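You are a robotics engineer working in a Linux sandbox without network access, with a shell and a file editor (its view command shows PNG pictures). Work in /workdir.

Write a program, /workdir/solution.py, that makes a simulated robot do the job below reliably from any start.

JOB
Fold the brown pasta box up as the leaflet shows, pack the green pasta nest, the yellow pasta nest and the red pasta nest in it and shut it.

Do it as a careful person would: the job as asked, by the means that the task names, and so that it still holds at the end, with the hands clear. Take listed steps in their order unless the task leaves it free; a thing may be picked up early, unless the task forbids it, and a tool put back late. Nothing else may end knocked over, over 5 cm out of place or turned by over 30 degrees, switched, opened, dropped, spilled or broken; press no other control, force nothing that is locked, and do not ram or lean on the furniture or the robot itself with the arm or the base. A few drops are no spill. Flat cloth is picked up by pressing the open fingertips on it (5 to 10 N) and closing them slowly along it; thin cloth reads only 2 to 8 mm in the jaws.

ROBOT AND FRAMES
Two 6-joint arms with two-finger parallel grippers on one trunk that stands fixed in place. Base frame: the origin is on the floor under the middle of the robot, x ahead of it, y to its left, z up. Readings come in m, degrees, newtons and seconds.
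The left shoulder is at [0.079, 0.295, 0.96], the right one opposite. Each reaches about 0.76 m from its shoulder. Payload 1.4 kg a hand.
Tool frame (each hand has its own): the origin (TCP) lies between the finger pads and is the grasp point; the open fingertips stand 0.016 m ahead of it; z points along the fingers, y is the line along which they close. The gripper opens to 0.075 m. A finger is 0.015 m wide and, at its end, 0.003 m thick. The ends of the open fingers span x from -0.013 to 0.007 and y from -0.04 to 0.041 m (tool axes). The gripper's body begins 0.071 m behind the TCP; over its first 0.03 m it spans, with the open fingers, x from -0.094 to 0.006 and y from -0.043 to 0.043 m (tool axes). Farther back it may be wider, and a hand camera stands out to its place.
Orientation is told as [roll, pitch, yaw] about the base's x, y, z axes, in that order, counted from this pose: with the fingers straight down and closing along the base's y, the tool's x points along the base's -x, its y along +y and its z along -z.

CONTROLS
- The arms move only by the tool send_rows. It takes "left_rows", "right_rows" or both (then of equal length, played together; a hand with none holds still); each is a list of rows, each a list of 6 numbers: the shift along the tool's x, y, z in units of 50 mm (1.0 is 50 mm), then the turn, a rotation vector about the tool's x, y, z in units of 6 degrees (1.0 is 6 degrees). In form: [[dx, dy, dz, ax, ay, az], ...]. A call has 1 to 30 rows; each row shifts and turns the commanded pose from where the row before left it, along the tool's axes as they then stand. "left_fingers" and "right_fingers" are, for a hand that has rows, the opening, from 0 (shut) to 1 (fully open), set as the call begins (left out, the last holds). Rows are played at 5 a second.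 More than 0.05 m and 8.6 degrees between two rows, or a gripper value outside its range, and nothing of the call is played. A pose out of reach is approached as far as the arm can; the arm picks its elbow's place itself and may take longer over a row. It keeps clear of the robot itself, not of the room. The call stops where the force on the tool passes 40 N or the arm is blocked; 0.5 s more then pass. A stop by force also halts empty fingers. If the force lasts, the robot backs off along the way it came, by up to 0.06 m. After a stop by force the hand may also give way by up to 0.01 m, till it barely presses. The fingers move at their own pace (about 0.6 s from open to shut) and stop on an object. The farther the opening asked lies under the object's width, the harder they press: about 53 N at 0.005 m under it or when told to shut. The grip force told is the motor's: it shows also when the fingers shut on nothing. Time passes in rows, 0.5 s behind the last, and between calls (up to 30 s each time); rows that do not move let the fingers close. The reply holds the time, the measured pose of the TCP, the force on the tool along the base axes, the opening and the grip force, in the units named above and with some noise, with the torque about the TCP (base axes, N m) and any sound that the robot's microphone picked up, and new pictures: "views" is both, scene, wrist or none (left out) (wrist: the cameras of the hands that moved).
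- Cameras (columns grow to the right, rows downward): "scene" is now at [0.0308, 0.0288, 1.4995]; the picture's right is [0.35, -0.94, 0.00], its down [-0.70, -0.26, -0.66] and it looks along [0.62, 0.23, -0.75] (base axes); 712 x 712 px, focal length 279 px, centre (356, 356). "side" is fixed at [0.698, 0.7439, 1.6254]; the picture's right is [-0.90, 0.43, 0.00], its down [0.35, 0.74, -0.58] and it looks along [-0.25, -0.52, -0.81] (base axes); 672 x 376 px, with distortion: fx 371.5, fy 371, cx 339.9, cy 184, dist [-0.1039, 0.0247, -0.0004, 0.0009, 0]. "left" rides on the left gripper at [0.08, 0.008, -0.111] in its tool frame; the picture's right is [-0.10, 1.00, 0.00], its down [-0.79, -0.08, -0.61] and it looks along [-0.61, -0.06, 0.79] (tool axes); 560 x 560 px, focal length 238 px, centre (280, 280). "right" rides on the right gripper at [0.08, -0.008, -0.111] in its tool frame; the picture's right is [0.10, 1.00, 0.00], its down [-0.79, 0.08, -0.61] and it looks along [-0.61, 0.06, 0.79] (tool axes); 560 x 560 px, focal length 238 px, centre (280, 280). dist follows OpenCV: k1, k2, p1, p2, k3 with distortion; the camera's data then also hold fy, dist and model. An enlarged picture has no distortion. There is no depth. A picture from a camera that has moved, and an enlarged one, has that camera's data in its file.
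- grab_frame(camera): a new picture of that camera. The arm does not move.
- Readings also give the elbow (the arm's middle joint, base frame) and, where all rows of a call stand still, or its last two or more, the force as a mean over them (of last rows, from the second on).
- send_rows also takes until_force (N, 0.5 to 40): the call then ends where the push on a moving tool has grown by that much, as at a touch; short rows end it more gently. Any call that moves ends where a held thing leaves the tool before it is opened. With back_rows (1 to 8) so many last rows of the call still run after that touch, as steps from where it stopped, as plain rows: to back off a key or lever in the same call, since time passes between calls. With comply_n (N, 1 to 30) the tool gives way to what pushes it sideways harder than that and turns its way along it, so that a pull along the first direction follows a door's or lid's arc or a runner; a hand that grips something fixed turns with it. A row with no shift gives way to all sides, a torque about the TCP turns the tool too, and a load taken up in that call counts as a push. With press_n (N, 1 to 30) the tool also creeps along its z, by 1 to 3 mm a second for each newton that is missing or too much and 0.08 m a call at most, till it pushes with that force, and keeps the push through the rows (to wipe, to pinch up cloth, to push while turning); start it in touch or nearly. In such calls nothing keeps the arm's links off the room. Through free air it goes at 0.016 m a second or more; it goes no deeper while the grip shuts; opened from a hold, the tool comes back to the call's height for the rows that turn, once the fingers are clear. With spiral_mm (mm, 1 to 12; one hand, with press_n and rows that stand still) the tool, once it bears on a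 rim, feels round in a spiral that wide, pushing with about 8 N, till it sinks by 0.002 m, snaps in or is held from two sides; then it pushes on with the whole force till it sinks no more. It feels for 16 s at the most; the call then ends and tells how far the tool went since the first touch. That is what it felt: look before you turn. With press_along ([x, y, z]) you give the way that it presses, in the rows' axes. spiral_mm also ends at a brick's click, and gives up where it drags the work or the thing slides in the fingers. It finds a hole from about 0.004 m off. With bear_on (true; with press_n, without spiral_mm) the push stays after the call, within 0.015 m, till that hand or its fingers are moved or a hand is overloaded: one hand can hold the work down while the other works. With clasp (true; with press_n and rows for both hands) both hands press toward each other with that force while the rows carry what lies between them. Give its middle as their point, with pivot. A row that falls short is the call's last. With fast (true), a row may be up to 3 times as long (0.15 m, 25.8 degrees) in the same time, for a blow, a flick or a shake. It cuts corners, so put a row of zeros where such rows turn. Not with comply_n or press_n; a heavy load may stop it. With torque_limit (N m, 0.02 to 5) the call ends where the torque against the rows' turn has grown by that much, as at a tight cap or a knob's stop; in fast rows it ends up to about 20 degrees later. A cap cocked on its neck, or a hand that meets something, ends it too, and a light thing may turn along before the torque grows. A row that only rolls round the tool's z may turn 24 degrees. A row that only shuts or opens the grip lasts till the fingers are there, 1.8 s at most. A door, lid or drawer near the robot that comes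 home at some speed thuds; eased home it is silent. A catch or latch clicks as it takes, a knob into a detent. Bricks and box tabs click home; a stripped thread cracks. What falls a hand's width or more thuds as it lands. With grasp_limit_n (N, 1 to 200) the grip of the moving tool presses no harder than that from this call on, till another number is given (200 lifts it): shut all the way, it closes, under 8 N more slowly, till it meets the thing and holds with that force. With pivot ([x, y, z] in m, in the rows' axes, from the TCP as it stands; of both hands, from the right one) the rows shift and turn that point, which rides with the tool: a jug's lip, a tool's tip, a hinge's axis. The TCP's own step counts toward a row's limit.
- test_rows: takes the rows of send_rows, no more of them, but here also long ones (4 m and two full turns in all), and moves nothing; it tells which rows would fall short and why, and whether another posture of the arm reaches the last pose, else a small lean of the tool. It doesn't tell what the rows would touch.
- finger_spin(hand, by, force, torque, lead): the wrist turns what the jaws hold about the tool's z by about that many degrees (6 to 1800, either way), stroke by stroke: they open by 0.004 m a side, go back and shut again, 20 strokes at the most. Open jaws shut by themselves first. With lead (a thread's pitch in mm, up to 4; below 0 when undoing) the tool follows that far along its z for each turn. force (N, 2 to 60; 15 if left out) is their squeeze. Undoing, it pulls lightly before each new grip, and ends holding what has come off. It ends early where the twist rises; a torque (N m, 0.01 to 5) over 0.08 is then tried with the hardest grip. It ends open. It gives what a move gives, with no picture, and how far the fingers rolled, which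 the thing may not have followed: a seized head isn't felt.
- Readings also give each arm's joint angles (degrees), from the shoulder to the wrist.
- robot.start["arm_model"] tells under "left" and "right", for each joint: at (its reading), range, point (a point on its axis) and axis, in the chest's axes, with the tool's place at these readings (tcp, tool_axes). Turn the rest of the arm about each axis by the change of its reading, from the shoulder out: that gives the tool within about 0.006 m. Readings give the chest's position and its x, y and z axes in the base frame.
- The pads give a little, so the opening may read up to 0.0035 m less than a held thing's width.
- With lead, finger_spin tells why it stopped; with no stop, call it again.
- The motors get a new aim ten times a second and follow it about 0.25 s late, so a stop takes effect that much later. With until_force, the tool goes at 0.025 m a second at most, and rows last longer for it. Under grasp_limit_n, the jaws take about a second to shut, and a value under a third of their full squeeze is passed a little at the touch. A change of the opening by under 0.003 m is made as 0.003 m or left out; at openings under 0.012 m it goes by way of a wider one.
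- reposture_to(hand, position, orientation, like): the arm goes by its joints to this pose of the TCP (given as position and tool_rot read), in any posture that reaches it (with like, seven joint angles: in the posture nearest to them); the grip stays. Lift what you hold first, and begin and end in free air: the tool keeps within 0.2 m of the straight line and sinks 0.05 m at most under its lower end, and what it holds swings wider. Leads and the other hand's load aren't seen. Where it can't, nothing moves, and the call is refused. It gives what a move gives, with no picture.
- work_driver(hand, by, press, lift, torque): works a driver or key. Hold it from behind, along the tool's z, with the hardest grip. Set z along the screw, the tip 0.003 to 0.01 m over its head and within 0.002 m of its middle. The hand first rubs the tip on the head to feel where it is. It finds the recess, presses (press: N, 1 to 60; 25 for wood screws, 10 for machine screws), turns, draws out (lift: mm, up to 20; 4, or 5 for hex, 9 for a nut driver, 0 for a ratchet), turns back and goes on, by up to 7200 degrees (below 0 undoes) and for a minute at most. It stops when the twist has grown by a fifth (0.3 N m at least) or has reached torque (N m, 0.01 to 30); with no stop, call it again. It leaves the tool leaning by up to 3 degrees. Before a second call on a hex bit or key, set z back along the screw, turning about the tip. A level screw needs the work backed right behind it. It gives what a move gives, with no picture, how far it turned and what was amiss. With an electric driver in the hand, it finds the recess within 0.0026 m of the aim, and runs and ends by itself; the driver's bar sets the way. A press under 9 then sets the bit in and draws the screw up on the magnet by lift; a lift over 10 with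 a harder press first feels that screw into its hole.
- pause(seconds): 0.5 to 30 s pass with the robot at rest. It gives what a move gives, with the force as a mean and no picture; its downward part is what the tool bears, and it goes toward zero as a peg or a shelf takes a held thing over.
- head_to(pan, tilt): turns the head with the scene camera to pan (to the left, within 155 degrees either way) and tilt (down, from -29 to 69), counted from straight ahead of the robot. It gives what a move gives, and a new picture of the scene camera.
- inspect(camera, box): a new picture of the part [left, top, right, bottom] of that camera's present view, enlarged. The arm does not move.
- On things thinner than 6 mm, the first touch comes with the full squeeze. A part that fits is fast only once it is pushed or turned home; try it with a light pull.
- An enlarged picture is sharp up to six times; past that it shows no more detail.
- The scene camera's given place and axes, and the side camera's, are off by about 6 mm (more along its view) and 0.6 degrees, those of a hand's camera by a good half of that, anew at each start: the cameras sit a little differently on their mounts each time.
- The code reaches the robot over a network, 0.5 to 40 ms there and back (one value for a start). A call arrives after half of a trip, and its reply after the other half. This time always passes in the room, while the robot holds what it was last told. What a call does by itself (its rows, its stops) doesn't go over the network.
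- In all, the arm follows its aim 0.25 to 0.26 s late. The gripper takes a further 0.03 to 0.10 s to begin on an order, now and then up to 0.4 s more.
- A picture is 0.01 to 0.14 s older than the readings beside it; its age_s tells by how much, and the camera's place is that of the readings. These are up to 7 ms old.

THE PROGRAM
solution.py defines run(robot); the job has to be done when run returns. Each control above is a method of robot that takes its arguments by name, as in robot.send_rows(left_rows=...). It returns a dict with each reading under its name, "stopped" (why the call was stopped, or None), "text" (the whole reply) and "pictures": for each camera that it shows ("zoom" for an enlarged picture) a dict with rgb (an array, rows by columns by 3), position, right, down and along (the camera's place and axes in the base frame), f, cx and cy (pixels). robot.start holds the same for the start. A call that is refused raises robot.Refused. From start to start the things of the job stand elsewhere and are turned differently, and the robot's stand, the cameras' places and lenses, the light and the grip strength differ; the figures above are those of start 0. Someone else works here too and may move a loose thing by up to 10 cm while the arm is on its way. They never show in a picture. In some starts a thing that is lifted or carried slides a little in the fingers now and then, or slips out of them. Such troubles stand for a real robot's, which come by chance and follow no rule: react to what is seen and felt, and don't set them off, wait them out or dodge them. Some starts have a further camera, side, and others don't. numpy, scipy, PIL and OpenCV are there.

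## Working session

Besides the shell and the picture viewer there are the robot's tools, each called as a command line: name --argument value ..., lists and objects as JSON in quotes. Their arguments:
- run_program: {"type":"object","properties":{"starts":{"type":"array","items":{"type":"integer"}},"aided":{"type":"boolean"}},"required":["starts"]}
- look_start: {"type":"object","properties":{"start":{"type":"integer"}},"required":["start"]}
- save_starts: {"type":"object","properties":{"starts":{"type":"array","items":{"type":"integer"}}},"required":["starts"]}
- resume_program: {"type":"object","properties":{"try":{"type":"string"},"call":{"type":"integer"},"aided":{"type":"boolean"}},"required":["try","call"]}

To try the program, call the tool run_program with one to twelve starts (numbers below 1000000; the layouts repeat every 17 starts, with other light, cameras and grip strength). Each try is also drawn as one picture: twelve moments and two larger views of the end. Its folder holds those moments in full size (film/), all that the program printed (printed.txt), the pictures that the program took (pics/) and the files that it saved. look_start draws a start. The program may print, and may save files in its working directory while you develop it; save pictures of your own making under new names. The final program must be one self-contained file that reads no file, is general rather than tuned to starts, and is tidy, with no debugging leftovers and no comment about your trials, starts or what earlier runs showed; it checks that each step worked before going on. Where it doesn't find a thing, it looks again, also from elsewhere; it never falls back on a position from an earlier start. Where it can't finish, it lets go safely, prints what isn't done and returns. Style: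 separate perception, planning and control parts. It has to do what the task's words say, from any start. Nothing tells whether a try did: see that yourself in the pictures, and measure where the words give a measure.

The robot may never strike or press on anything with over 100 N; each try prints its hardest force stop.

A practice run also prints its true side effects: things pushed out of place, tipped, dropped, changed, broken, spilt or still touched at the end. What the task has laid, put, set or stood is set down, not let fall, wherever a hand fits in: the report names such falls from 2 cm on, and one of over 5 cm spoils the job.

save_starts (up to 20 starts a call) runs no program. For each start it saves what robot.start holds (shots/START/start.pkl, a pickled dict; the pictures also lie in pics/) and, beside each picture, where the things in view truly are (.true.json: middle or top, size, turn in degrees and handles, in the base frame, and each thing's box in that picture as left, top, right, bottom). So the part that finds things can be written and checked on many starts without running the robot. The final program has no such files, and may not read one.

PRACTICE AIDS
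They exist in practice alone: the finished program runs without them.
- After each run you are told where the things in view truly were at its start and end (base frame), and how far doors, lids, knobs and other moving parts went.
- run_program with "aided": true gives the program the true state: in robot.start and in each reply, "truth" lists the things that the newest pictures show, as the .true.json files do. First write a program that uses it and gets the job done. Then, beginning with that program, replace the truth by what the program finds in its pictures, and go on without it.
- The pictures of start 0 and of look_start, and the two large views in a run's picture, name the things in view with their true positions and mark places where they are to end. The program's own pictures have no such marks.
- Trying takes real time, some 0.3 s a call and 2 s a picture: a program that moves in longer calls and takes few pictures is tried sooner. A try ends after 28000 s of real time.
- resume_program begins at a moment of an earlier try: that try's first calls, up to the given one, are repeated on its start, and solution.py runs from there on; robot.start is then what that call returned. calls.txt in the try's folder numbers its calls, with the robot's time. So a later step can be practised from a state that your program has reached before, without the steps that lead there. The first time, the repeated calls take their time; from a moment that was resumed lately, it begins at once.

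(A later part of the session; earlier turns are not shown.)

```bash
cd /workdir && cat src/a_math.py src/b_shapes.py src/c_arm.py
```

```text
"""Folds a pasta box from its flat blank, packs three pasta nests in it and shuts it.

Lengths are in mm, angles in degrees (joint angles in radians) and forces in N.
"""
import itertools

import cv2
import numpy as np
from scipy.ndimage import gaussian_filter1d
from scipy.optimize import least_squares
from scipy.spatial.distance import cdist
from scipy.spatial.transform import Rotation

HANDS = ('left', 'right')
X, Y, Z = np.eye(3)


class Trouble(Exception):
    """A step of the job can't be done."""


# ======================================================================================
# Geometry
# ======================================================================================

def sind(angle):
    return np.sin(np.radians(angle))


def cosd(angle):
    return np.cos(np.radians(angle))


def unit(v):
    v = np.asarray(v, float)
    return v / (np.linalg.norm(v, axis=-1, keepdims=True) + 1e-12)


def dot(a, b):
    return (a * b).sum(-1)


def turn(axis, degrees):
    """Rotation matrices about one axis."""
    x, y, z = unit(axis)
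    k = np.array([[0, -z, y], [z, 0, -x], [-y, x, 0]])
    a = np.radians(degrees)[..., None, None]
    return np.eye(3) + np.sin(a) * k + (1 - np.cos(a)) * (k @ k)


def rotate(rotation, v):
    return (rotation @ np.asarray(v, float)[..., None])[..., 0]


def pose(position=(0, 0, 0), rotation=np.eye(3)):
    position = np.asarray(position, float)
    out = np.zeros(np.broadcast_shapes(position.shape[:-1], rotation.shape[:-2]) + (4, 4))
    out[..., :3, :3], out[..., :3, 3], out[..., 3, 3] = rotation, position, 1
    return out


def inverse(frame):
    back = np.swapaxes(frame[..., :3, :3], -1, -2)
    return pose(-rotate(back, frame[..., :3, 3]), back)


def place(frame, points):
    """Points (n, 3), or one point, carried by each of the frames."""
    points = np.asarray(points, float)
    if points.ndim == 1:
        return rotate(frame[..., :3, :3], points) + frame[..., :3, 3]
    return points @ np.swapaxes(frame[..., :3, :3], -1, -2) + frame[..., None, :3, 3]


def swing(point, axis, degrees):
    """The motion of turning about a line."""
    rotation = turn(axis, degrees)
    return pose(point - rotate(rotation, point), rotation)


def twist(v):
    """The pose for a shift and a rotation vector (radians)."""
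    return pose(v[:3], Rotation.from_rotvec(v[3:6]).as_matrix())


def untwist(frame):
    return np.concatenate([frame[..., :3, 3], Rotation.from_matrix(frame[..., :3, :3]).as_rotvec()], -1)


def between(a, b, share):
    step = untwist(inverse(a) @ b)
    return a @ twist(step * share)


def resample(wanted, given, rows):
    return np.stack([np.interp(wanted, given, column) for column in np.transpose(rows)], -1)


def nearest_rotation(matrix):
    u, _, v = np.linalg.svd(matrix)
    return u @ v


def angle_about(axis, a, b):
    """Signed angle (radians) from a to b, seen along the axis."""
    return np.arctan2(dot(np.cross(a, b), axis), dot(a, b) - dot(a, axis) * dot(b, axis))


def pointing(z, x):
    """The rotation whose z axis is z and whose x axis is as near to x as it can be."""
    z = unit(z)
    x = unit(x - z * dot(z, np.asarray(x, float))[..., None])
    return np.stack([x, np.cross(z, x), z], -1)


def held_at(point, rotation, spot):
    """The tool pose that has its spot (tool frame) at the point."""
    return pose(point - rotate(rotation, spot), rotation)


# ======================================================================================
# Model of the box
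# ======================================================================================
# The box's frame has its origin under the middle of the base, +y toward the lid and +z up.

CARD = 2.6
WALL = 48.0


class Block:
    """A convex outline (anticlockwise), drawn out from one height to another, at a pose."""

    def __init__(self, frame, outline, low, high):
        self.frame, self.outline, self.low, self.high = frame, np.array(outline, float), low, high
        along = unit(np.roll(self.outline, -1, 0) - self.outline)
        self.normals = along[:, ::-1] * [1, -1]

    def distance(self, points):
        local = (points - self.frame[:3, 3]) @ self.frame[:3, :3]
        across = (local[..., :2] @ self.normals.T - dot(self.outline, self.normals)).max(-1)
        upward = np.maximum(self.low - local[..., 2], local[..., 2] - self.high)
        return np.hypot(np.maximum(across, 0), np.maximum(upward, 0)) + np.minimum(np.maximum(across, upward), 0)

    def hides(self, eye, points):
        """Which of the points the block hides from the eye."""
        eye = place(inverse(self.frame), eye)
        rays = place(inverse(self.frame), points) - eye
        normals = np.vstack([np.c_[self.normals, np.zeros(len(self.normals))], Z, -Z])
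        room = np.r_[dot(self.outline, self.normals), self.high, -self.low] - normals @ eye
        rate = rays @ normals.T
        share = room / np.where(np.abs(rate) < 1e-9, 1e-9, rate)
        enter = np.where(rate < 0, share, 0).max(1)
        return np.maximum(enter, 0) < np.minimum(np.where(rate >= 0, share, 1).min(1), 1)


def rectangle(left, right, near, far):
    return [(left, near), (right, near), (right, far), (left, far)]


class Panel:
    """A panel of the flat blank: what it hangs on, its crease, the way it sticks out and its outline."""

    def __init__(self, parent, crease, outward, outline):
        self.parent, self.outline = parent, np.array(outline, float)
        self.crease, self.outward = np.array([*crease, CARD / 2]), np.array([*outward, 0.0])
        self.axis = np.cross(self.outward, Z)
        self.length = ((self.outline - crease) @ outward).max()

    def mirrored(self):
        flip = np.array([-1, 1])
        return Panel(self.parent.replace('right', 'left'), self.crease[:2] * flip, self.outward[:2] * flip,
                     self.outline[::-1] * flip)


def _panels():
    right = {
        'right side': Panel('base', (91.5, 0), (1, 0), rectangle(91.5, 139.5, -73.6, 73.6)),
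        'right front ear': Panel('right side', (116, -73.2), (0, -1), [
            (94.5, -73.2), (94.5, -133.5), (127.5, -133.5), (137.5, -113.5), (137.5, -73.2)]),
        'right back ear': Panel('right side', (116, 73.2), (0, 1), [
            (94.5, 73.2), (137.5, 73.2), (137.5, 109.6), (127.5, 129.6), (94.5, 129.6)]),
        'right wing': Panel('lid', (87, 196.5), (1, 0), [
            (87, 131.5), (97, 136), (103, 140), (115, 156), (126.3, 176), (126.3, 247.5), (87, 262)])}
    return {
        'base': Panel(None, (0, 0), (0, 1), rectangle(-91.5, 91.5, -76.5, 76.5)),
        'front wall': Panel('base', (0, -76.5), (0, -1), rectangle(-92.3, 92.3, -124.5, -76.5)),
        'wall top': Panel('front wall', (0, -124.5), (0, -1), rectangle(-88.3, 88.3, -131.1, -124.5)),
        'inner wall': Panel('wall top', (0, -131.1), (0, -1), [(-85.6, -178), (85.6, -178), (88.3, -131.1), (-88.3, -131.1)]),
        'back wall': Panel('base', (0, 76.5), (0, 1), rectangle(-91.5, 91.5, 76.5, 124.7)),
        'lid': Panel('back wall', (0, 124.7), (0, 1), rectangle(-87, 87, 124.7, 267.7)),
        'flap': Panel('lid', (0, 267.7), (0, 1), [(-81.4, 267.7), (81.4, 267.7), (69.7, 308.5), (-69.7, 308.5)]),
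        **right, **{name.replace('right', 'left'): panel.mirrored() for name, panel in right.items()}}


PANELS = _panels()


class Box:
    """Where the box is and how far each of its creases is folded."""

    def __init__(self, frame, angles=None):
        self.frame = frame
        self.angles = {name: 0.0 for name in PANELS} | (angles or {})

    def folded(self, angles):
        return Box(self.frame, self.angles | angles)

    def at(self, frame):
        return Box(frame, self.angles)

    def panel(self, name):
        """What carries a panel's points from the flat blank to their place in the room."""
        panel = PANELS[name]
        if panel.parent is None:
            return self.frame
        return self.panel(panel.parent) @ swing(panel.crease, panel.axis, self.angles[name])

    def blocks(self):
        return {name: Block(self.panel(name), panel.outline, 0, CARD) for name, panel in PANELS.items()}


# ======================================================================================
# Shape of the robot
# ======================================================================================

PLATFORM = Block(np.eye(4), rectangle(-72, 160, -415, 415), 820, 900)
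TIP = 16.0


def _balls(first, last, count, radius):
    return np.c_[np.linspace(first, last, count), np.full(count, radius)]


def _finger():
    """Balls (x, y, z, radius) that fill a finger whose pad lies at y = 0."""
    rows = []
    for z in (14.7, 11, 7, 2, -4, -10, -17, -24, -32, -40, -48):
        radius = np.interp(z, [-45, -8, 16], [11, 2.8, 1.25])
        back = np.interp(z, [-42, -34, -22, 7, 16], [-94, -65, -45, -13, -4])
        count = int((6 - back - 2 * radius) / max(5, 1.6 * radius)) + 2
        rows.append(_balls((back + radius, radius, z), (6 - radius, radius, z), count, radius))
    return np.vstack(rows)


FINGER = _finger()
PALM = np.vstack([_balls((x, -29, -70), (x, 29, -70), 4, 15) for x in np.linspace(-80, -8, 5)]
                 + [_balls((-44, 0, -105), (-44, 0, -150), 3, 34), _balls((0, 0, -115), (60, 0, -115), 5, 9),
                    [(82, 0, -113, 25)]])


def hand_balls(gap):
    """Balls that fill the gripper, in the tool's frame."""
    finger = FINGER + [0, gap / 2, 0, 0]
    return np.vstack([finger, finger * [1, -1, 1, 1], PALM])


def rough_hand(gap):
    """A few balls round the gripper, in the tool's frame."""
    half = np.array([(0, 2, 8, 9), (-9, 3, -8, 15), (-17, 6, -32, 23), (-58, 9, -48, 24)]) + [0, gap / 2, 0, 0]
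    half = np.vstack([half, (-70, 20, -70, 30), (-18, 20, -70, 30)])
    return np.vstack([half, half * [1, -1, 1, 1], (-44, 0, -108, 35), (-44, 0, -145, 35), (15, 0, -115, 14), (45, 0, -115, 14),
                      (82, 0, -113, 25)])


def carry(frames, balls):
    centres = place(frames, balls[:, :3])
    return np.concatenate([centres, np.broadcast_to(balls[:, 3:], centres.shape[:-1] + (1,))], -1)


def clearance(balls, blocks):
    """The least distance from the balls (..., n, 4) to any of the blocks."""
    return np.min([(block.distance(balls[..., :3]) - balls[..., 3]).min(-1) for block in blocks], 0)


def apart(a, b):
    """The least distance from the balls a (..., n, 4) to the balls b (k, 4)."""
    distances = cdist(a[..., :3].reshape(-1, 3), b[:, :3]) - b[:, 3]
    return (distances.min(1).reshape(a.shape[:-1]) - a[..., 3]).min(-1)


# ======================================================================================
# Model of an arm
# ======================================================================================

class Chain:
    """The six joints of an arm, as the robot describes them."""

    USED = [0, 1, 3, 4, 5, 6]

    def __init__(self, start, hand):
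        model = start['arm_model'][hand]
        chest = np.array(start['chest position']) * 1000
        self.home = np.radians(model['at'])[self.USED]
        self.low, self.high = np.radians(model['range'])[self.USED].T
        self.points = np.array(model['point'])[self.USED] * 1000 + chest
        self.axes = unit(np.array(model['axis'])[self.USED])
        self.tool = pose(np.array(model['tcp']) * 1000 + chest, nearest_rotation(np.array(model['tool_axes']).T))
        self.wrist = self.points[5] + self.axes[5] * dot(self.points[4] - self.points[5], self.axes[5])

    def links(self, q):
        """How each link has moved from its home pose: (..., 6, 4, 4)."""
        moved, out = np.eye(4), []
        for i in range(6):
            moved = moved @ swing(self.points[i], self.axes[i], np.degrees(q[..., i] - self.home[i]))
            out.append(moved)
        return np.stack(out, -3)

    def forward(self, q):
        return self.links(q)[..., 5, :, :] @ self.tool

    def joints(self, q):
        """A point on each joint's axis, and that axis."""
        links = self.links(q)
        return rotate(links[..., :3, :3], self.points) + links[..., :3, 3], rotate(links[..., :3, :3], self.axes)

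    def balls(self, q):
        """Balls that fill the upper arm, the forearm and the wrist."""
        p, links = self.points, self.links(q)
        outward = unit(p[4] - self.wrist)
        parts = {1: _balls(p[1] + 90 * unit(p[2] - p[1]), p[2], 4, 55), 2: _balls(p[2] + 45 * Z, p[3], 7, 44),
                 3: np.vstack([_balls(p[3], p[3] + 30 * outward, 2, 42), _balls(self.wrist, self.wrist + 62 * outward, 3, 38)])}
        return np.concatenate([carry(links[..., link, :, :], balls) for link, balls in parts.items()], -2)

    def torques(self, q, point, force):
        """The joint torques (N m) that make the tool push with a force at a point."""
        points, axes = self.joints(q)
        return dot(axes, np.cross(point[..., None, :] - points, np.asarray(force)[..., None, :])) / 1000

    def solve(self, tool):
        """Joint angles for tool poses. Beyond reach the elbow comes out past straight."""
        p, a = self.points, self.axes
        moved = tool @ inverse(self.tool)
        normal = a[1]
        wrist = place(moved, self.wrist) - p[0]
        outward = np.cross(normal, Z)
        d0 = angle_about(a[0], outward * np.sign(outward @ (self.wrist - p[0])), wrist)
        back = turn(a[0], -np.degrees(d0))
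        wrist, rest = rotate(back, wrist) + p[0], back @ moved[..., :3, :3]
        aim = rotate(rest, a[5])
        d4 = (np.arcsin(np.clip(aim @ normal, -1, 1)) - np.arcsin(a[5] @ normal)) * np.sign(np.cross(a[4], a[5]) @ normal)
        tilt = turn(a[4], np.degrees(d4))
        pitch = angle_about(normal, rotate(tilt, a[5]), aim)
        lean = turn(normal, np.degrees(pitch))
        d5 = angle_about(a[5], a[4], rotate(np.swapaxes(lean @ tilt, -1, -2) @ rest, a[4]))
        span = wrist - rotate(lean, self.wrist - p[3]) - p[1]
        upper, fore = p[2] - p[1], p[3] - p[2]
        cosine = (dot(span, span) - upper @ upper - fore @ fore) / (2 * np.sqrt((upper @ upper) * (fore @ fore)))
        bend = np.arccos(np.clip(cosine, -1, 1)) - 3 * np.maximum(cosine - 1, 0)
        bent = angle_about(normal, upper, fore)
        d2 = np.sign(bent) * bend - bent
        d1 = angle_about(normal, upper + rotate(turn(normal, np.degrees(d2)), fore), span)
        q = self.home + np.stack([d0, d1, d2, pitch - d1 - d2, d4, d5], -1)
        middle = (self.low + self.high) / 2
        return (q - middle + np.pi) % (2 * np.pi) - np.pi + middle

    def margin(self, q):
        """Degrees left to the nearest joint's end, or to a stretched elbow."""
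        low = np.maximum(self.low, np.radians([-180, -180, 20, -180, -180, -180]))
        return np.degrees(np.minimum(q - low, self.high - q).min(-1))


class Arm:
    """An arm with what is known of how its true pose differs from its readings."""

    STIFFNESS = np.array([310, 300, 300, 20, 18, 12.0])
    REST = np.radians([-50, -30, 108, 74, 90, 0])
    FRICTION = np.array([1.0, 1.5, 1.5, 0.12, 0.1, 0.1])
    GIVE = np.array([1.5, 1.1, 1.0, 7.5, 5.4, 10.0]) / 1000

    def __init__(self, start, hand):
        self.hand = hand
        self.chain = Chain(start, hand)
        self.offsets, self.shift, self.mount = np.zeros(6), np.zeros(3), np.zeros(6)
        self.camera = inverse(self.read_pose(start)) @ camera_pose(start['pictures'][hand])
        self.camera[:3, 3] = 80, 7.5 if hand == 'left' else -7.5, -111

    def read_pose(self, reply):
        rotation = Rotation.from_euler('xyz', reply[self.hand + '_tool_rot'], degrees=True).as_matrix()
        return pose(np.array(reply[self.hand + '_position']) * 1000, rotation * [-1, 1, -1])

    def read_joints(self, reply):
        return self.chain.solve(self.read_pose(reply))

    def sag(self, q):
        """How far the hand's weight bends the wrist beyond what the motors read."""
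        return self.GIVE * self.chain.torques(q, place(self.chain.forward(q), (-40, 0, -110)), (0, 0, -9.0)) * (np.arange(6) > 2)

    def true_joints(self, q, aim=None):
        """The joints' true angles at readings q, with the motors aiming at aim."""
        torque = 0 if aim is None else self.STIFFNESS * (aim - q)
        return q + self.offsets + self.sag(q) - self.GIVE * torque

    def tool(self, q):
        return pose(self.shift) @ self.chain.forward(q)

    def solve(self, tool):
        return self.chain.solve(pose(-self.shift) @ tool)

    def outline(self, q, gap):
        """Balls round the arm and its hand."""
        return np.concatenate([self.chain.balls(q) + [*self.shift, 0], carry(self.tool(q), rough_hand(gap))], -2)

    def aim(self, q, force=(0, 0, 0), spot=(0, 0, 0)):
        """What to tell the motors, so that the joints truly stand at q while the tool's spot pushes with the force."""
        tool = self.chain.forward(q)
        torque = self.chain.torques(q, tool[..., :3, 3] + rotate(tool[..., :3, :3], spot), force)
        return q - self.offsets - self.sag(q) + torque * (1 / self.STIFFNESS + self.GIVE)

    def push(self, q, aim, spot):
        """The force with which the tool's spot pushes, as the motors' lag shows it."""
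        levers = self.chain.torques(q, place(self.chain.forward(q), spot), np.eye(3)).T
        return np.linalg.lstsq(levers / self.FRICTION[:, None], self.STIFFNESS * (aim - q) / self.FRICTION, rcond=None)[0]


def camera_pose(picture):
    return pose(np.array(picture['position']) * 1000, nearest_rotation(np.c_[picture['right'], picture['down'], picture['along']]))
```

```bash
cd /workdir && cat src/e_plan.py src/f_rig.py
```

```text
# ======================================================================================
# Planning: ways for the hands
# ======================================================================================

class Stroke:
    """A way for one hand: its tool poses, and the force that a spot of it exerts at each."""

    def __init__(self, arm, tools, spot, forces, gap, cost=0.0):
        self.arm, self.hand, self.tools, self.spot, self.gap, self.cost = arm, arm.hand, tools, spot, gap, cost
        self.forces = np.broadcast_to(forces, tools.shape[:-2] + (3,))
        self.joints = arm.solve(tools)
        self.points = place(tools, spot)

    def aims(self, load=1.0, shift=(0, 0, 0)):
        return self.arm.aim(self.arm.solve(pose(shift) @ self.tools), self.forces * load, self.spot)

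    def outline(self):
        """Balls round the arm and the hand, both where they are and where the motors aim."""
        some = np.unique(np.linspace(0, len(self.tools) - 1, 5).round().astype(int))
        balls = self.arm.outline(np.vstack([self.joints[some], self.aims()[some]]), self.gap).reshape(-1, 4)
        return balls[np.unique((balls / 14).round(), axis=0, return_index=True)[1]]


class Choices:
    """Many ways to do the same thing: tools (m, n, 4, 4), spots (m, 3), forces (m, n, 3), dislike (m).

    The box is in the given shapes along the way, and the fingers may touch the named panels.
    """

    def __init__(self, tools, spots, forces, gap, dislike, boxes, touched=()):
        self.tools, self.gap, self.boxes, self.touched = tools, gap, boxes, touched
        self.spots = np.broadcast_to(spots, (len(tools), 3))
        self.forces = np.broadcast_to(forces, tools.shape[:2] + (3,))
        self.dislike = np.broadcast_to(dislike, len(tools))


def shortfall(have, least, ample):
    """Nothing where there is ample room, 1 at the least that will do, and endless below that."""
    return np.where(have < least, np.inf, np.maximum((ample - have) / (ample - least), 0) ** 2)


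class Planner:
    """Picks, from the ways to do a thing, those that the arms reach with room to spare."""

    def __init__(self, arms, table):
        self.arms, self.table, self.things = arms, table, []

    def room(self, arm, q, gap):
        """How near the arm comes to the platform or a thing, and all but its fingers to the table."""
        balls = arm.outline(q, gap)
        palm = carry(arm.tool(q), PALM)
        return np.minimum(clearance(balls, [PLATFORM] + self.things), (palm[..., 2] - palm[..., 3]).min(-1) - self.table + 10)

    def box_room(self, tools, gap, box, touched=()):
        """How near the hand comes to the box, but for its fingers and the panels that they are to touch."""
        blocks = box.blocks()
        fingers = carry(tools, hand_balls(gap)[:-len(PALM)])
        room = [clearance(fingers, [block]) + (14 if name in touched else 0) for name, block in blocks.items()]
        return np.minimum(np.min(room, 0), clearance(carry(tools, PALM), blocks.values()) - 3)

    def strokes(self, choices, hand, most=1, beside=None):
        """The best of the choices for a hand, best first, clear of the balls beside."""
        arm, gap = self.arms[hand], choices.gap
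        some = np.unique(np.linspace(0, choices.tools.shape[1] - 1, 7).round().astype(int))
        q = arm.solve(choices.tools[:, some])
        cost = choices.dislike + shortfall(arm.chain.margin(q).min(1), 4, 16)
        cost[np.abs(np.diff(q, axis=1)).max((1, 2), initial=0) > 2] = np.inf
        order = np.argsort(cost)[:np.isfinite(cost).sum()]
        found, size = [], 170 // len(some)
        for first in range(0, len(order), size):
            batch = order[first:first + size]
            limit = sorted(found)[most - 1][0] if len(found) >= most else np.inf
            if cost[batch[0]] >= limit:
                break
            aims = arm.aim(q[batch], choices.forces[batch][:, some], choices.spots[batch][:, None])
            told = arm.outline(aims, gap)
            room = np.minimum(self.room(arm, q[batch], gap), clearance(told, [PLATFORM]))
            total = cost[batch] + shortfall(arm.chain.margin(aims).min(1), 1, 6) + shortfall(room.min(1), 12, 30)
            if beside is not None:
                total += shortfall(np.minimum(apart(arm.outline(q[batch], gap), beside), apart(told, beside) + 6).min(1), 10, 32)
            for step in some:
                left = total < limit
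                if left.any():
                    room = self.box_room(choices.tools[batch[left], step], gap, choices.boxes[step], choices.touched)
                    total[left] += shortfall(room, 1.5, 7) / 2
            found += [(c, i) for c, i in zip(total, batch) if c < limit]
        return [Stroke(arm, choices.tools[i], choices.spots[i], choices.forces[i], gap, c) for c, i in sorted(found)[:most]]

    def single(self, choices, hands=HANDS, beside=None):
        return min((s for hand in hands for s in self.strokes(choices, hand, 1, beside)), key=lambda s: s.cost, default=None)

    def pair(self, holds, works, hands=HANDS):
        """The best strokes for one hand to hold while the other does the works, one after the other."""
        best, plan = np.inf, None
        for hand in hands:
            options = []
            for work in works:
                options.append(self.strokes(work, hand, 24))
                if not options[-1]:
                    break
            if not all(options):
                continue
            for rank in (0, 5, 13, 23):
                seeds = [strokes[min(rank, len(strokes) - 1)] for strokes in options]
                if sum(seed.cost for seed in seeds) >= best - 0.3:
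                    break
                hold = self.single(holds, [other(hand)], np.vstack([seed.outline() for seed in seeds]))
                if hold is not None and hold.cost + sum(seed.cost for seed in seeds) < best:
                    best, plan = hold.cost + sum(seed.cost for seed in seeds), [hold] + seeds
        return plan

    def fits(self, box):
        """Whether the box has room on the table."""
        corners = np.vstack([place(box.panel(name), np.c_[panel.outline, np.zeros(len(panel.outline))]) for name, panel in PANELS.items()])
        return self.free(corners, place(box.frame, np.c_[PANELS['base'].outline, np.zeros(4)]))

    def placing(self, box, ways, good=1.6, turns=(0,)):
        """A place for the box at which the hands can do a step well, and their strokes there."""
        ahead, aside, turned = grid(range(-160, 161, 40), range(-160, 161, 40), turns)
        efforts = np.hypot(ahead, aside) / 200 + np.abs(turned) / 40
        efforts[efforts > 0] += 0.7
        best, found = np.inf, None
        for i in np.argsort(efforts):
            if efforts[i] + good >= best:
                break
            moved = box.at(pose((ahead[i], aside[i], 0)) @ box.frame @ pose(rotation=turn(Z, turned[i])))
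            plan = self.pair(*ways(moved)) if efforts[i] == 0 or self.fits(moved) else None
            if plan and efforts[i] + sum(stroke.cost for stroke in plan) < best:
                best, found = efforts[i] + sum(stroke.cost for stroke in plan), (moved, plan)
        return found

    def route(self, hand, start, goal, gap, box, beside, wide=18):
        """Joint angles that lead from start to goal, clear of everything and of the balls beside."""
        arm = self.arms[hand]

        def room(q):
            tools = arm.tool(q)
            fingers = carry(tools, hand_balls(gap))
            return np.min([self.room(arm, q, gap) - 6, self.box_room(tools, gap, box), apart(arm.outline(q, gap), beside) - 8,
                           (fingers[..., 2] - fingers[..., 3]).min(-1) - self.table, 4 * arm.chain.margin(q)], 0)

        def clear(a, b):
            count = int(np.abs(b - a).max() / 0.04) + 3
            q = np.linspace(a, b, count)
            tips = place(arm.tool(q), (0, 0, TIP))
            need = np.min([least + wide / 60 * np.linalg.norm(tips - end, axis=1) for end, least in ends], 0)
            return np.all(room(q) >= np.minimum(need, wide))

        def raised(q, by):
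            return arm.solve(pose(by) @ arm.tool(q))

        ends = [(place(arm.tool(q), (0, 0, TIP)), min(room(q[None])[0], 10) - 2) for q in (start, goal)]
        if clear(start, goal):
            return np.array([start, goal])
        random = np.random.default_rng(0)
        trees = [[[start]], [[goal]]]
        for attempt in range(120):
            side = attempt % 2
            stem = trees[side][-1 if attempt < 8 else random.integers(len(trees[side]))]
            if attempt < 6:
                q = raised(stem[-1], 40 * Z)
            elif attempt < 8:
                q = np.r_[stem[-1][0], arm.REST[1:]]
            elif random.random() < 0.5:
                q = raised(stem[-1], random.normal(0, 35, 3) + 40 * Z - 30 * arm.tool(stem[-1])[:3, 2])
            else:
                q = stem[-1] + random.uniform(0.2, 1) * (arm.REST - stem[-1]) * (random.random(6) < 0.7)
            if clear(stem[-1], q):
                trees[side].append(stem + [q])
                for branch in sorted(trees[1 - side], key=lambda b: len(b) + np.abs(b[-1] - q).max())[:5]:
                    if clear(q, branch[-1]):
                        way = stem + [q] + branch[::-1]
                        return np.array(way[::-1] if side else way)
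        return self.route(hand, start, goal, gap, box, beside, wide / 2) if wide > 5 else None


def other(hand):
    return HANDS[1 - HANDS.index(hand)]


# ======================================================================================
# Planning: ways to hold and fold card
# ======================================================================================

CORNERS = np.array([(x, y, TIP) for x in (6, -4) for y in (2.5, -2.5)])
KNUCKLES = np.array([(x, y, -12.0) for x in (6, -34) for y in (7, -7)])
DOWN = np.diag([-1.0, 1, -1])


def grid(*values):
    """Each combination of the values, as one array for each."""
    return [np.array(column, float) for column in zip(*itertools.product(*values))]


def slanted(ahead, lean, tilt, spin):
    """Tool rotations with the fingers down, leant toward ahead, tilted across it and spun from it."""
    across = np.cross(ahead, Z)
    return turn(across, lean) @ turn(ahead, tilt) @ turn(Z, spin) @ pointing(-Z, ahead)


def foremost(rotations, ways):
    """The corner of the shut fingertips that leads in a direction."""
    return CORNERS[np.argmax(rotate(np.swapaxes(rotations, -1, -2), ways) @ CORNERS.T, 1)]


def pressing(boxes, name, points, force):
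    """Ways to hold the box still, with the shut fingertips on a panel that lies flat: points (x, y, dislike)."""
    index, lean, heading, spin = grid(range(len(points)), (5, 17, 29, 40), range(-90, 91, 30), range(-135, 136, 45))
    points = np.array(points, float)[index.astype(int)]
    rotations = turn(Z, heading) @ turn(Y, -lean) @ turn(Z, spin) @ DOWN
    spots = foremost(rotations, -Z)
    tips = place(np.array([box.panel(name) for box in boxes]), np.c_[points[:, :2], np.full(len(points), CARD)])
    tools = held_at(np.swapaxes(tips, 0, 1), rotations[:, None], spots[:, None])
    lying = [name for name in PANELS if boxes[-1].panel(name)[2, 2] > 0.97]
    return Choices(tools, spots, force, 0, points[:, 2] + (lean / 55) ** 2, boxes, [name] + lying)


def pushing(boxes, name, points, depths, lifts, inward, leans, touched):
    """Ways to fold with the shut fingers against a panel's edge, at points (x, y, dislike) of it.

    The fingertips reach past the edge by depths, and push with lifts across the panel and with inward along it.
    """
    panel = PANELS[name]
    frames = np.array([box.panel(name) for box in boxes])
    outward, across = rotate(frames[:, :3, :3], panel.outward), frames[:, :3, 2]
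    ahead = unit(np.cross(rotate(frames[0, :3, :3], panel.axis), Z))
    index, lean, tilt, spin = grid(range(len(points)), list(leans), range(-36, 37, 12), (-90, -60, -20, 20, 60, 90))
    points = np.array(points, float)[index.astype(int)]
    rotations = slanted(ahead, lean, tilt, spin)
    leant = turn(np.cross(ahead, Z), lean)
    spots = foremost(rotations, rotate(leant, ahead - 0.05 * Z))
    fingers = rotate(leant, -Z)[:, None]
    past = np.where(dot(fingers, across)[..., None] < 0, fingers, -outward) * np.reshape(depths, (-1, 1))
    edges = np.swapaxes(place(frames, np.c_[points[:, :2], np.zeros(len(points))]), 0, 1)
    forces = across * np.reshape(lifts, (-1, 1)) - outward * np.reshape(inward, (-1, 1))
    raised = rotate(rotations, spots - foremost(rotations, -Z))[:, 2]
    dislike = points[:, 2] + np.array([leans[value] for value in lean]) + (tilt / 50) ** 2 + 0.3 * cosd(spin)
    dislike[raised > max(0.7, np.min(depths) / 2)] = np.inf
    return Choices(held_at(edges + past, rotations[:, None], spots[:, None]), spots, forces, 0, dislike, boxes, touched)


def sweeping(boxes, name, point, height, forces, slack):
    """Ways to turn an upright panel, with the shut fingertips low on its outer face.

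    Higher up, the fingers may stand out toward the panel by slack at the most.
    """
    frames = np.array([box.panel(name) for box in boxes])
    across = unit(frames[:, :3, 2] * [1, 1, 0])
    turned = np.degrees(np.unwrap(np.arctan2(across[:, 1], across[:, 0])))
    lean, heading, spin, follow = grid((4, 14, 24), range(-180, 180, 40), range(-180, 180, 20), (0, 0.5, 1))
    spins = spin[:, None] + follow[:, None] * (turned - turned[0])
    rotations = (turn(Z, heading) @ turn(Y, -lean))[:, None] @ turn(Z, spins) @ DOWN
    middle = CORNERS.mean(0)
    ways = rotate(np.swapaxes(rotations, -1, -2), across)
    low = (ways @ (CORNERS - middle).T).max(-1)
    high = (ways @ (KNUCKLES - middle).T).max(-1)
    tips = place(frames, (*point, 0)) - across * np.maximum(low, high)[..., None]
    tips[..., 2] = boxes[0].frame[2, 3] + height + 5 * sind(lean)[:, None]
    dislike = (lean / 45) ** 2 + follow / 8 + shortfall(slack - (high - low).max(1), 0, slack) / 2
    return Choices(held_at(tips, rotations, middle), middle, across * np.reshape(forces, (-1, 1)), 0, dislike, boxes, [name])


def rolling(boxes, name, point, forces, gap):
    """Ways to roll a panel over the top, with the leading fingertip of the open hand on its outer face."""
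    frames = np.array([box.panel(name) for box in boxes])
    ahead = boxes[0].frame[:3, 1]
    along, tilt, spin = grid((-20, 0, 20), range(-36, 37, 9), (-90, 90))
    rotations = slanted(ahead, 0 * tilt, tilt, spin)
    spots = foremost(rotations, -Z)
    spots[:, 1] = np.sign(rotations[:, :, 1] @ ahead) * (gap / 2 + 1.25)
    tips = np.swapaxes(place(frames, np.c_[along, point + 0 * along, -1 + 0 * along]), 0, 1)
    return Choices(held_at(tips, rotations[:, None], spots[:, None]), spots, forces, gap, (tilt / 45) ** 2 + np.abs(along) / 100,
                   boxes, [name, 'wall top'])


def pinching(boxes, name, point, into, tilts, gap):
    """Ways to hold a panel by its faces at a point, with the fingers coming in along into (on the flat blank)."""
    tilt, flip = grid(tilts, (1, -1))
    fingers = rotate(turn(Z, tilt), [*into, 0])
    grips = pose([*point, CARD / 2], pointing(fingers, flip[:, None] * np.cross(fingers, Z)))
    tools = np.array([box.panel(name) for box in boxes]) @ grips[:, None]
    return Choices(tools, np.zeros(3), np.zeros(3), gap, (tilt / 50) ** 2, boxes, [name])


# ======================================================================================
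# Control
# ======================================================================================

FAST, STEADY, SLOW = 35.0, 12.0, 4.0
FULL_GAP = 75.0


class Rig:
    """Moves the arms along paths of motor angles and keeps track of what they were told."""

    def __init__(self, robot, start):
        self.robot, self.reply = robot, robot.start
        self.arms = {hand: Arm(start, hand) for hand in HANDS}
        self.aims = {hand: self.read(hand) for hand in HANDS}

    def read(self, hand):
        return self.arms[hand].read_joints(self.reply)

    def joints(self, hand):
        return self.arms[hand].true_joints(self.read(hand), self.aims[hand])

    def tool(self, hand):
        return self.arms[hand].tool(self.joints(hand))

    def gap(self, hand):
        return self.reply[hand + '_finger_gap'] * 1000

    def push(self, hand, spot):
        return self.arms[hand].push(self.read(hand), self.aims[hand], spot)

    def _rows(self, paths, pace):
        """The hands' aims, in step with each other and about pace mm apart."""
        count = max(len(aims) for aims in paths.values())
        share = np.linspace(0, 1, 4 * count + 21)
        fine, cost = {}, 1e-9
        for hand, aims in paths.items():
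            aims = np.vstack([self.aims[hand], aims])
            fine[hand] = resample(share, np.linspace(0, 1, len(aims)), aims)
            tools = self.arms[hand].chain.forward(fine[hand])
            steps = untwist(inverse(tools[:-1]) @ tools[1:])
            cost = np.maximum(cost, np.linalg.norm(steps[:, :3], axis=1) / pace)
            cost = np.maximum(cost, np.degrees(np.linalg.norm(steps[:, 3:], axis=1)) / min(7.5, 0.5 * pace))
        cost = np.r_[0, np.cumsum(cost)]
        marks = np.linspace(0, cost[-1], int(np.ceil(cost[-1])) + 1)[1:]
        return {hand: resample(marks, cost, aims) for hand, aims in fine.items()}

    def play(self, paths, pace=STEADY, gaps=None, rest=0, **options):
        """Sends each hand in paths along its aims. Tells whether they ran to the end."""
        paths = self._rows({hand: np.atleast_2d(aims) for hand, aims in paths.items()}, pace)
        count = max(len(aims) for aims in paths.values()) + rest
        paths = {hand: aims[np.minimum(np.arange(count), len(aims) - 1)] for hand, aims in paths.items()}
        for first in range(0, count, 30):
            call = dict(options)
            if first + 30 < count:
                call.pop('views', None)
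            for hand, aims in paths.items():
                tools = self.arms[hand].chain.forward(np.vstack([self.aims[hand], aims[first:first + 30]]))
                steps = untwist(inverse(tools[:-1]) @ tools[1:])
                call[hand + '_rows'] = (steps / np.r_[[50] * 3, [np.radians(6)] * 3]).tolist()
                if gaps and hand in gaps:
                    call[hand + '_fingers'] = float(np.clip(gaps[hand] / FULL_GAP, 0, 1))
            self.reply = self.robot.send_rows(**call)
            if self.reply['stopped'] or 'out of reach' in self.reply['text']:
                for hand in (HANDS if self.reply['stopped'] else paths):
                    self.aims[hand] = self.read(hand)
                return False
            for hand, aims in paths.items():
                self.aims[hand] = aims[first:first + 30][-1]
        return True
```

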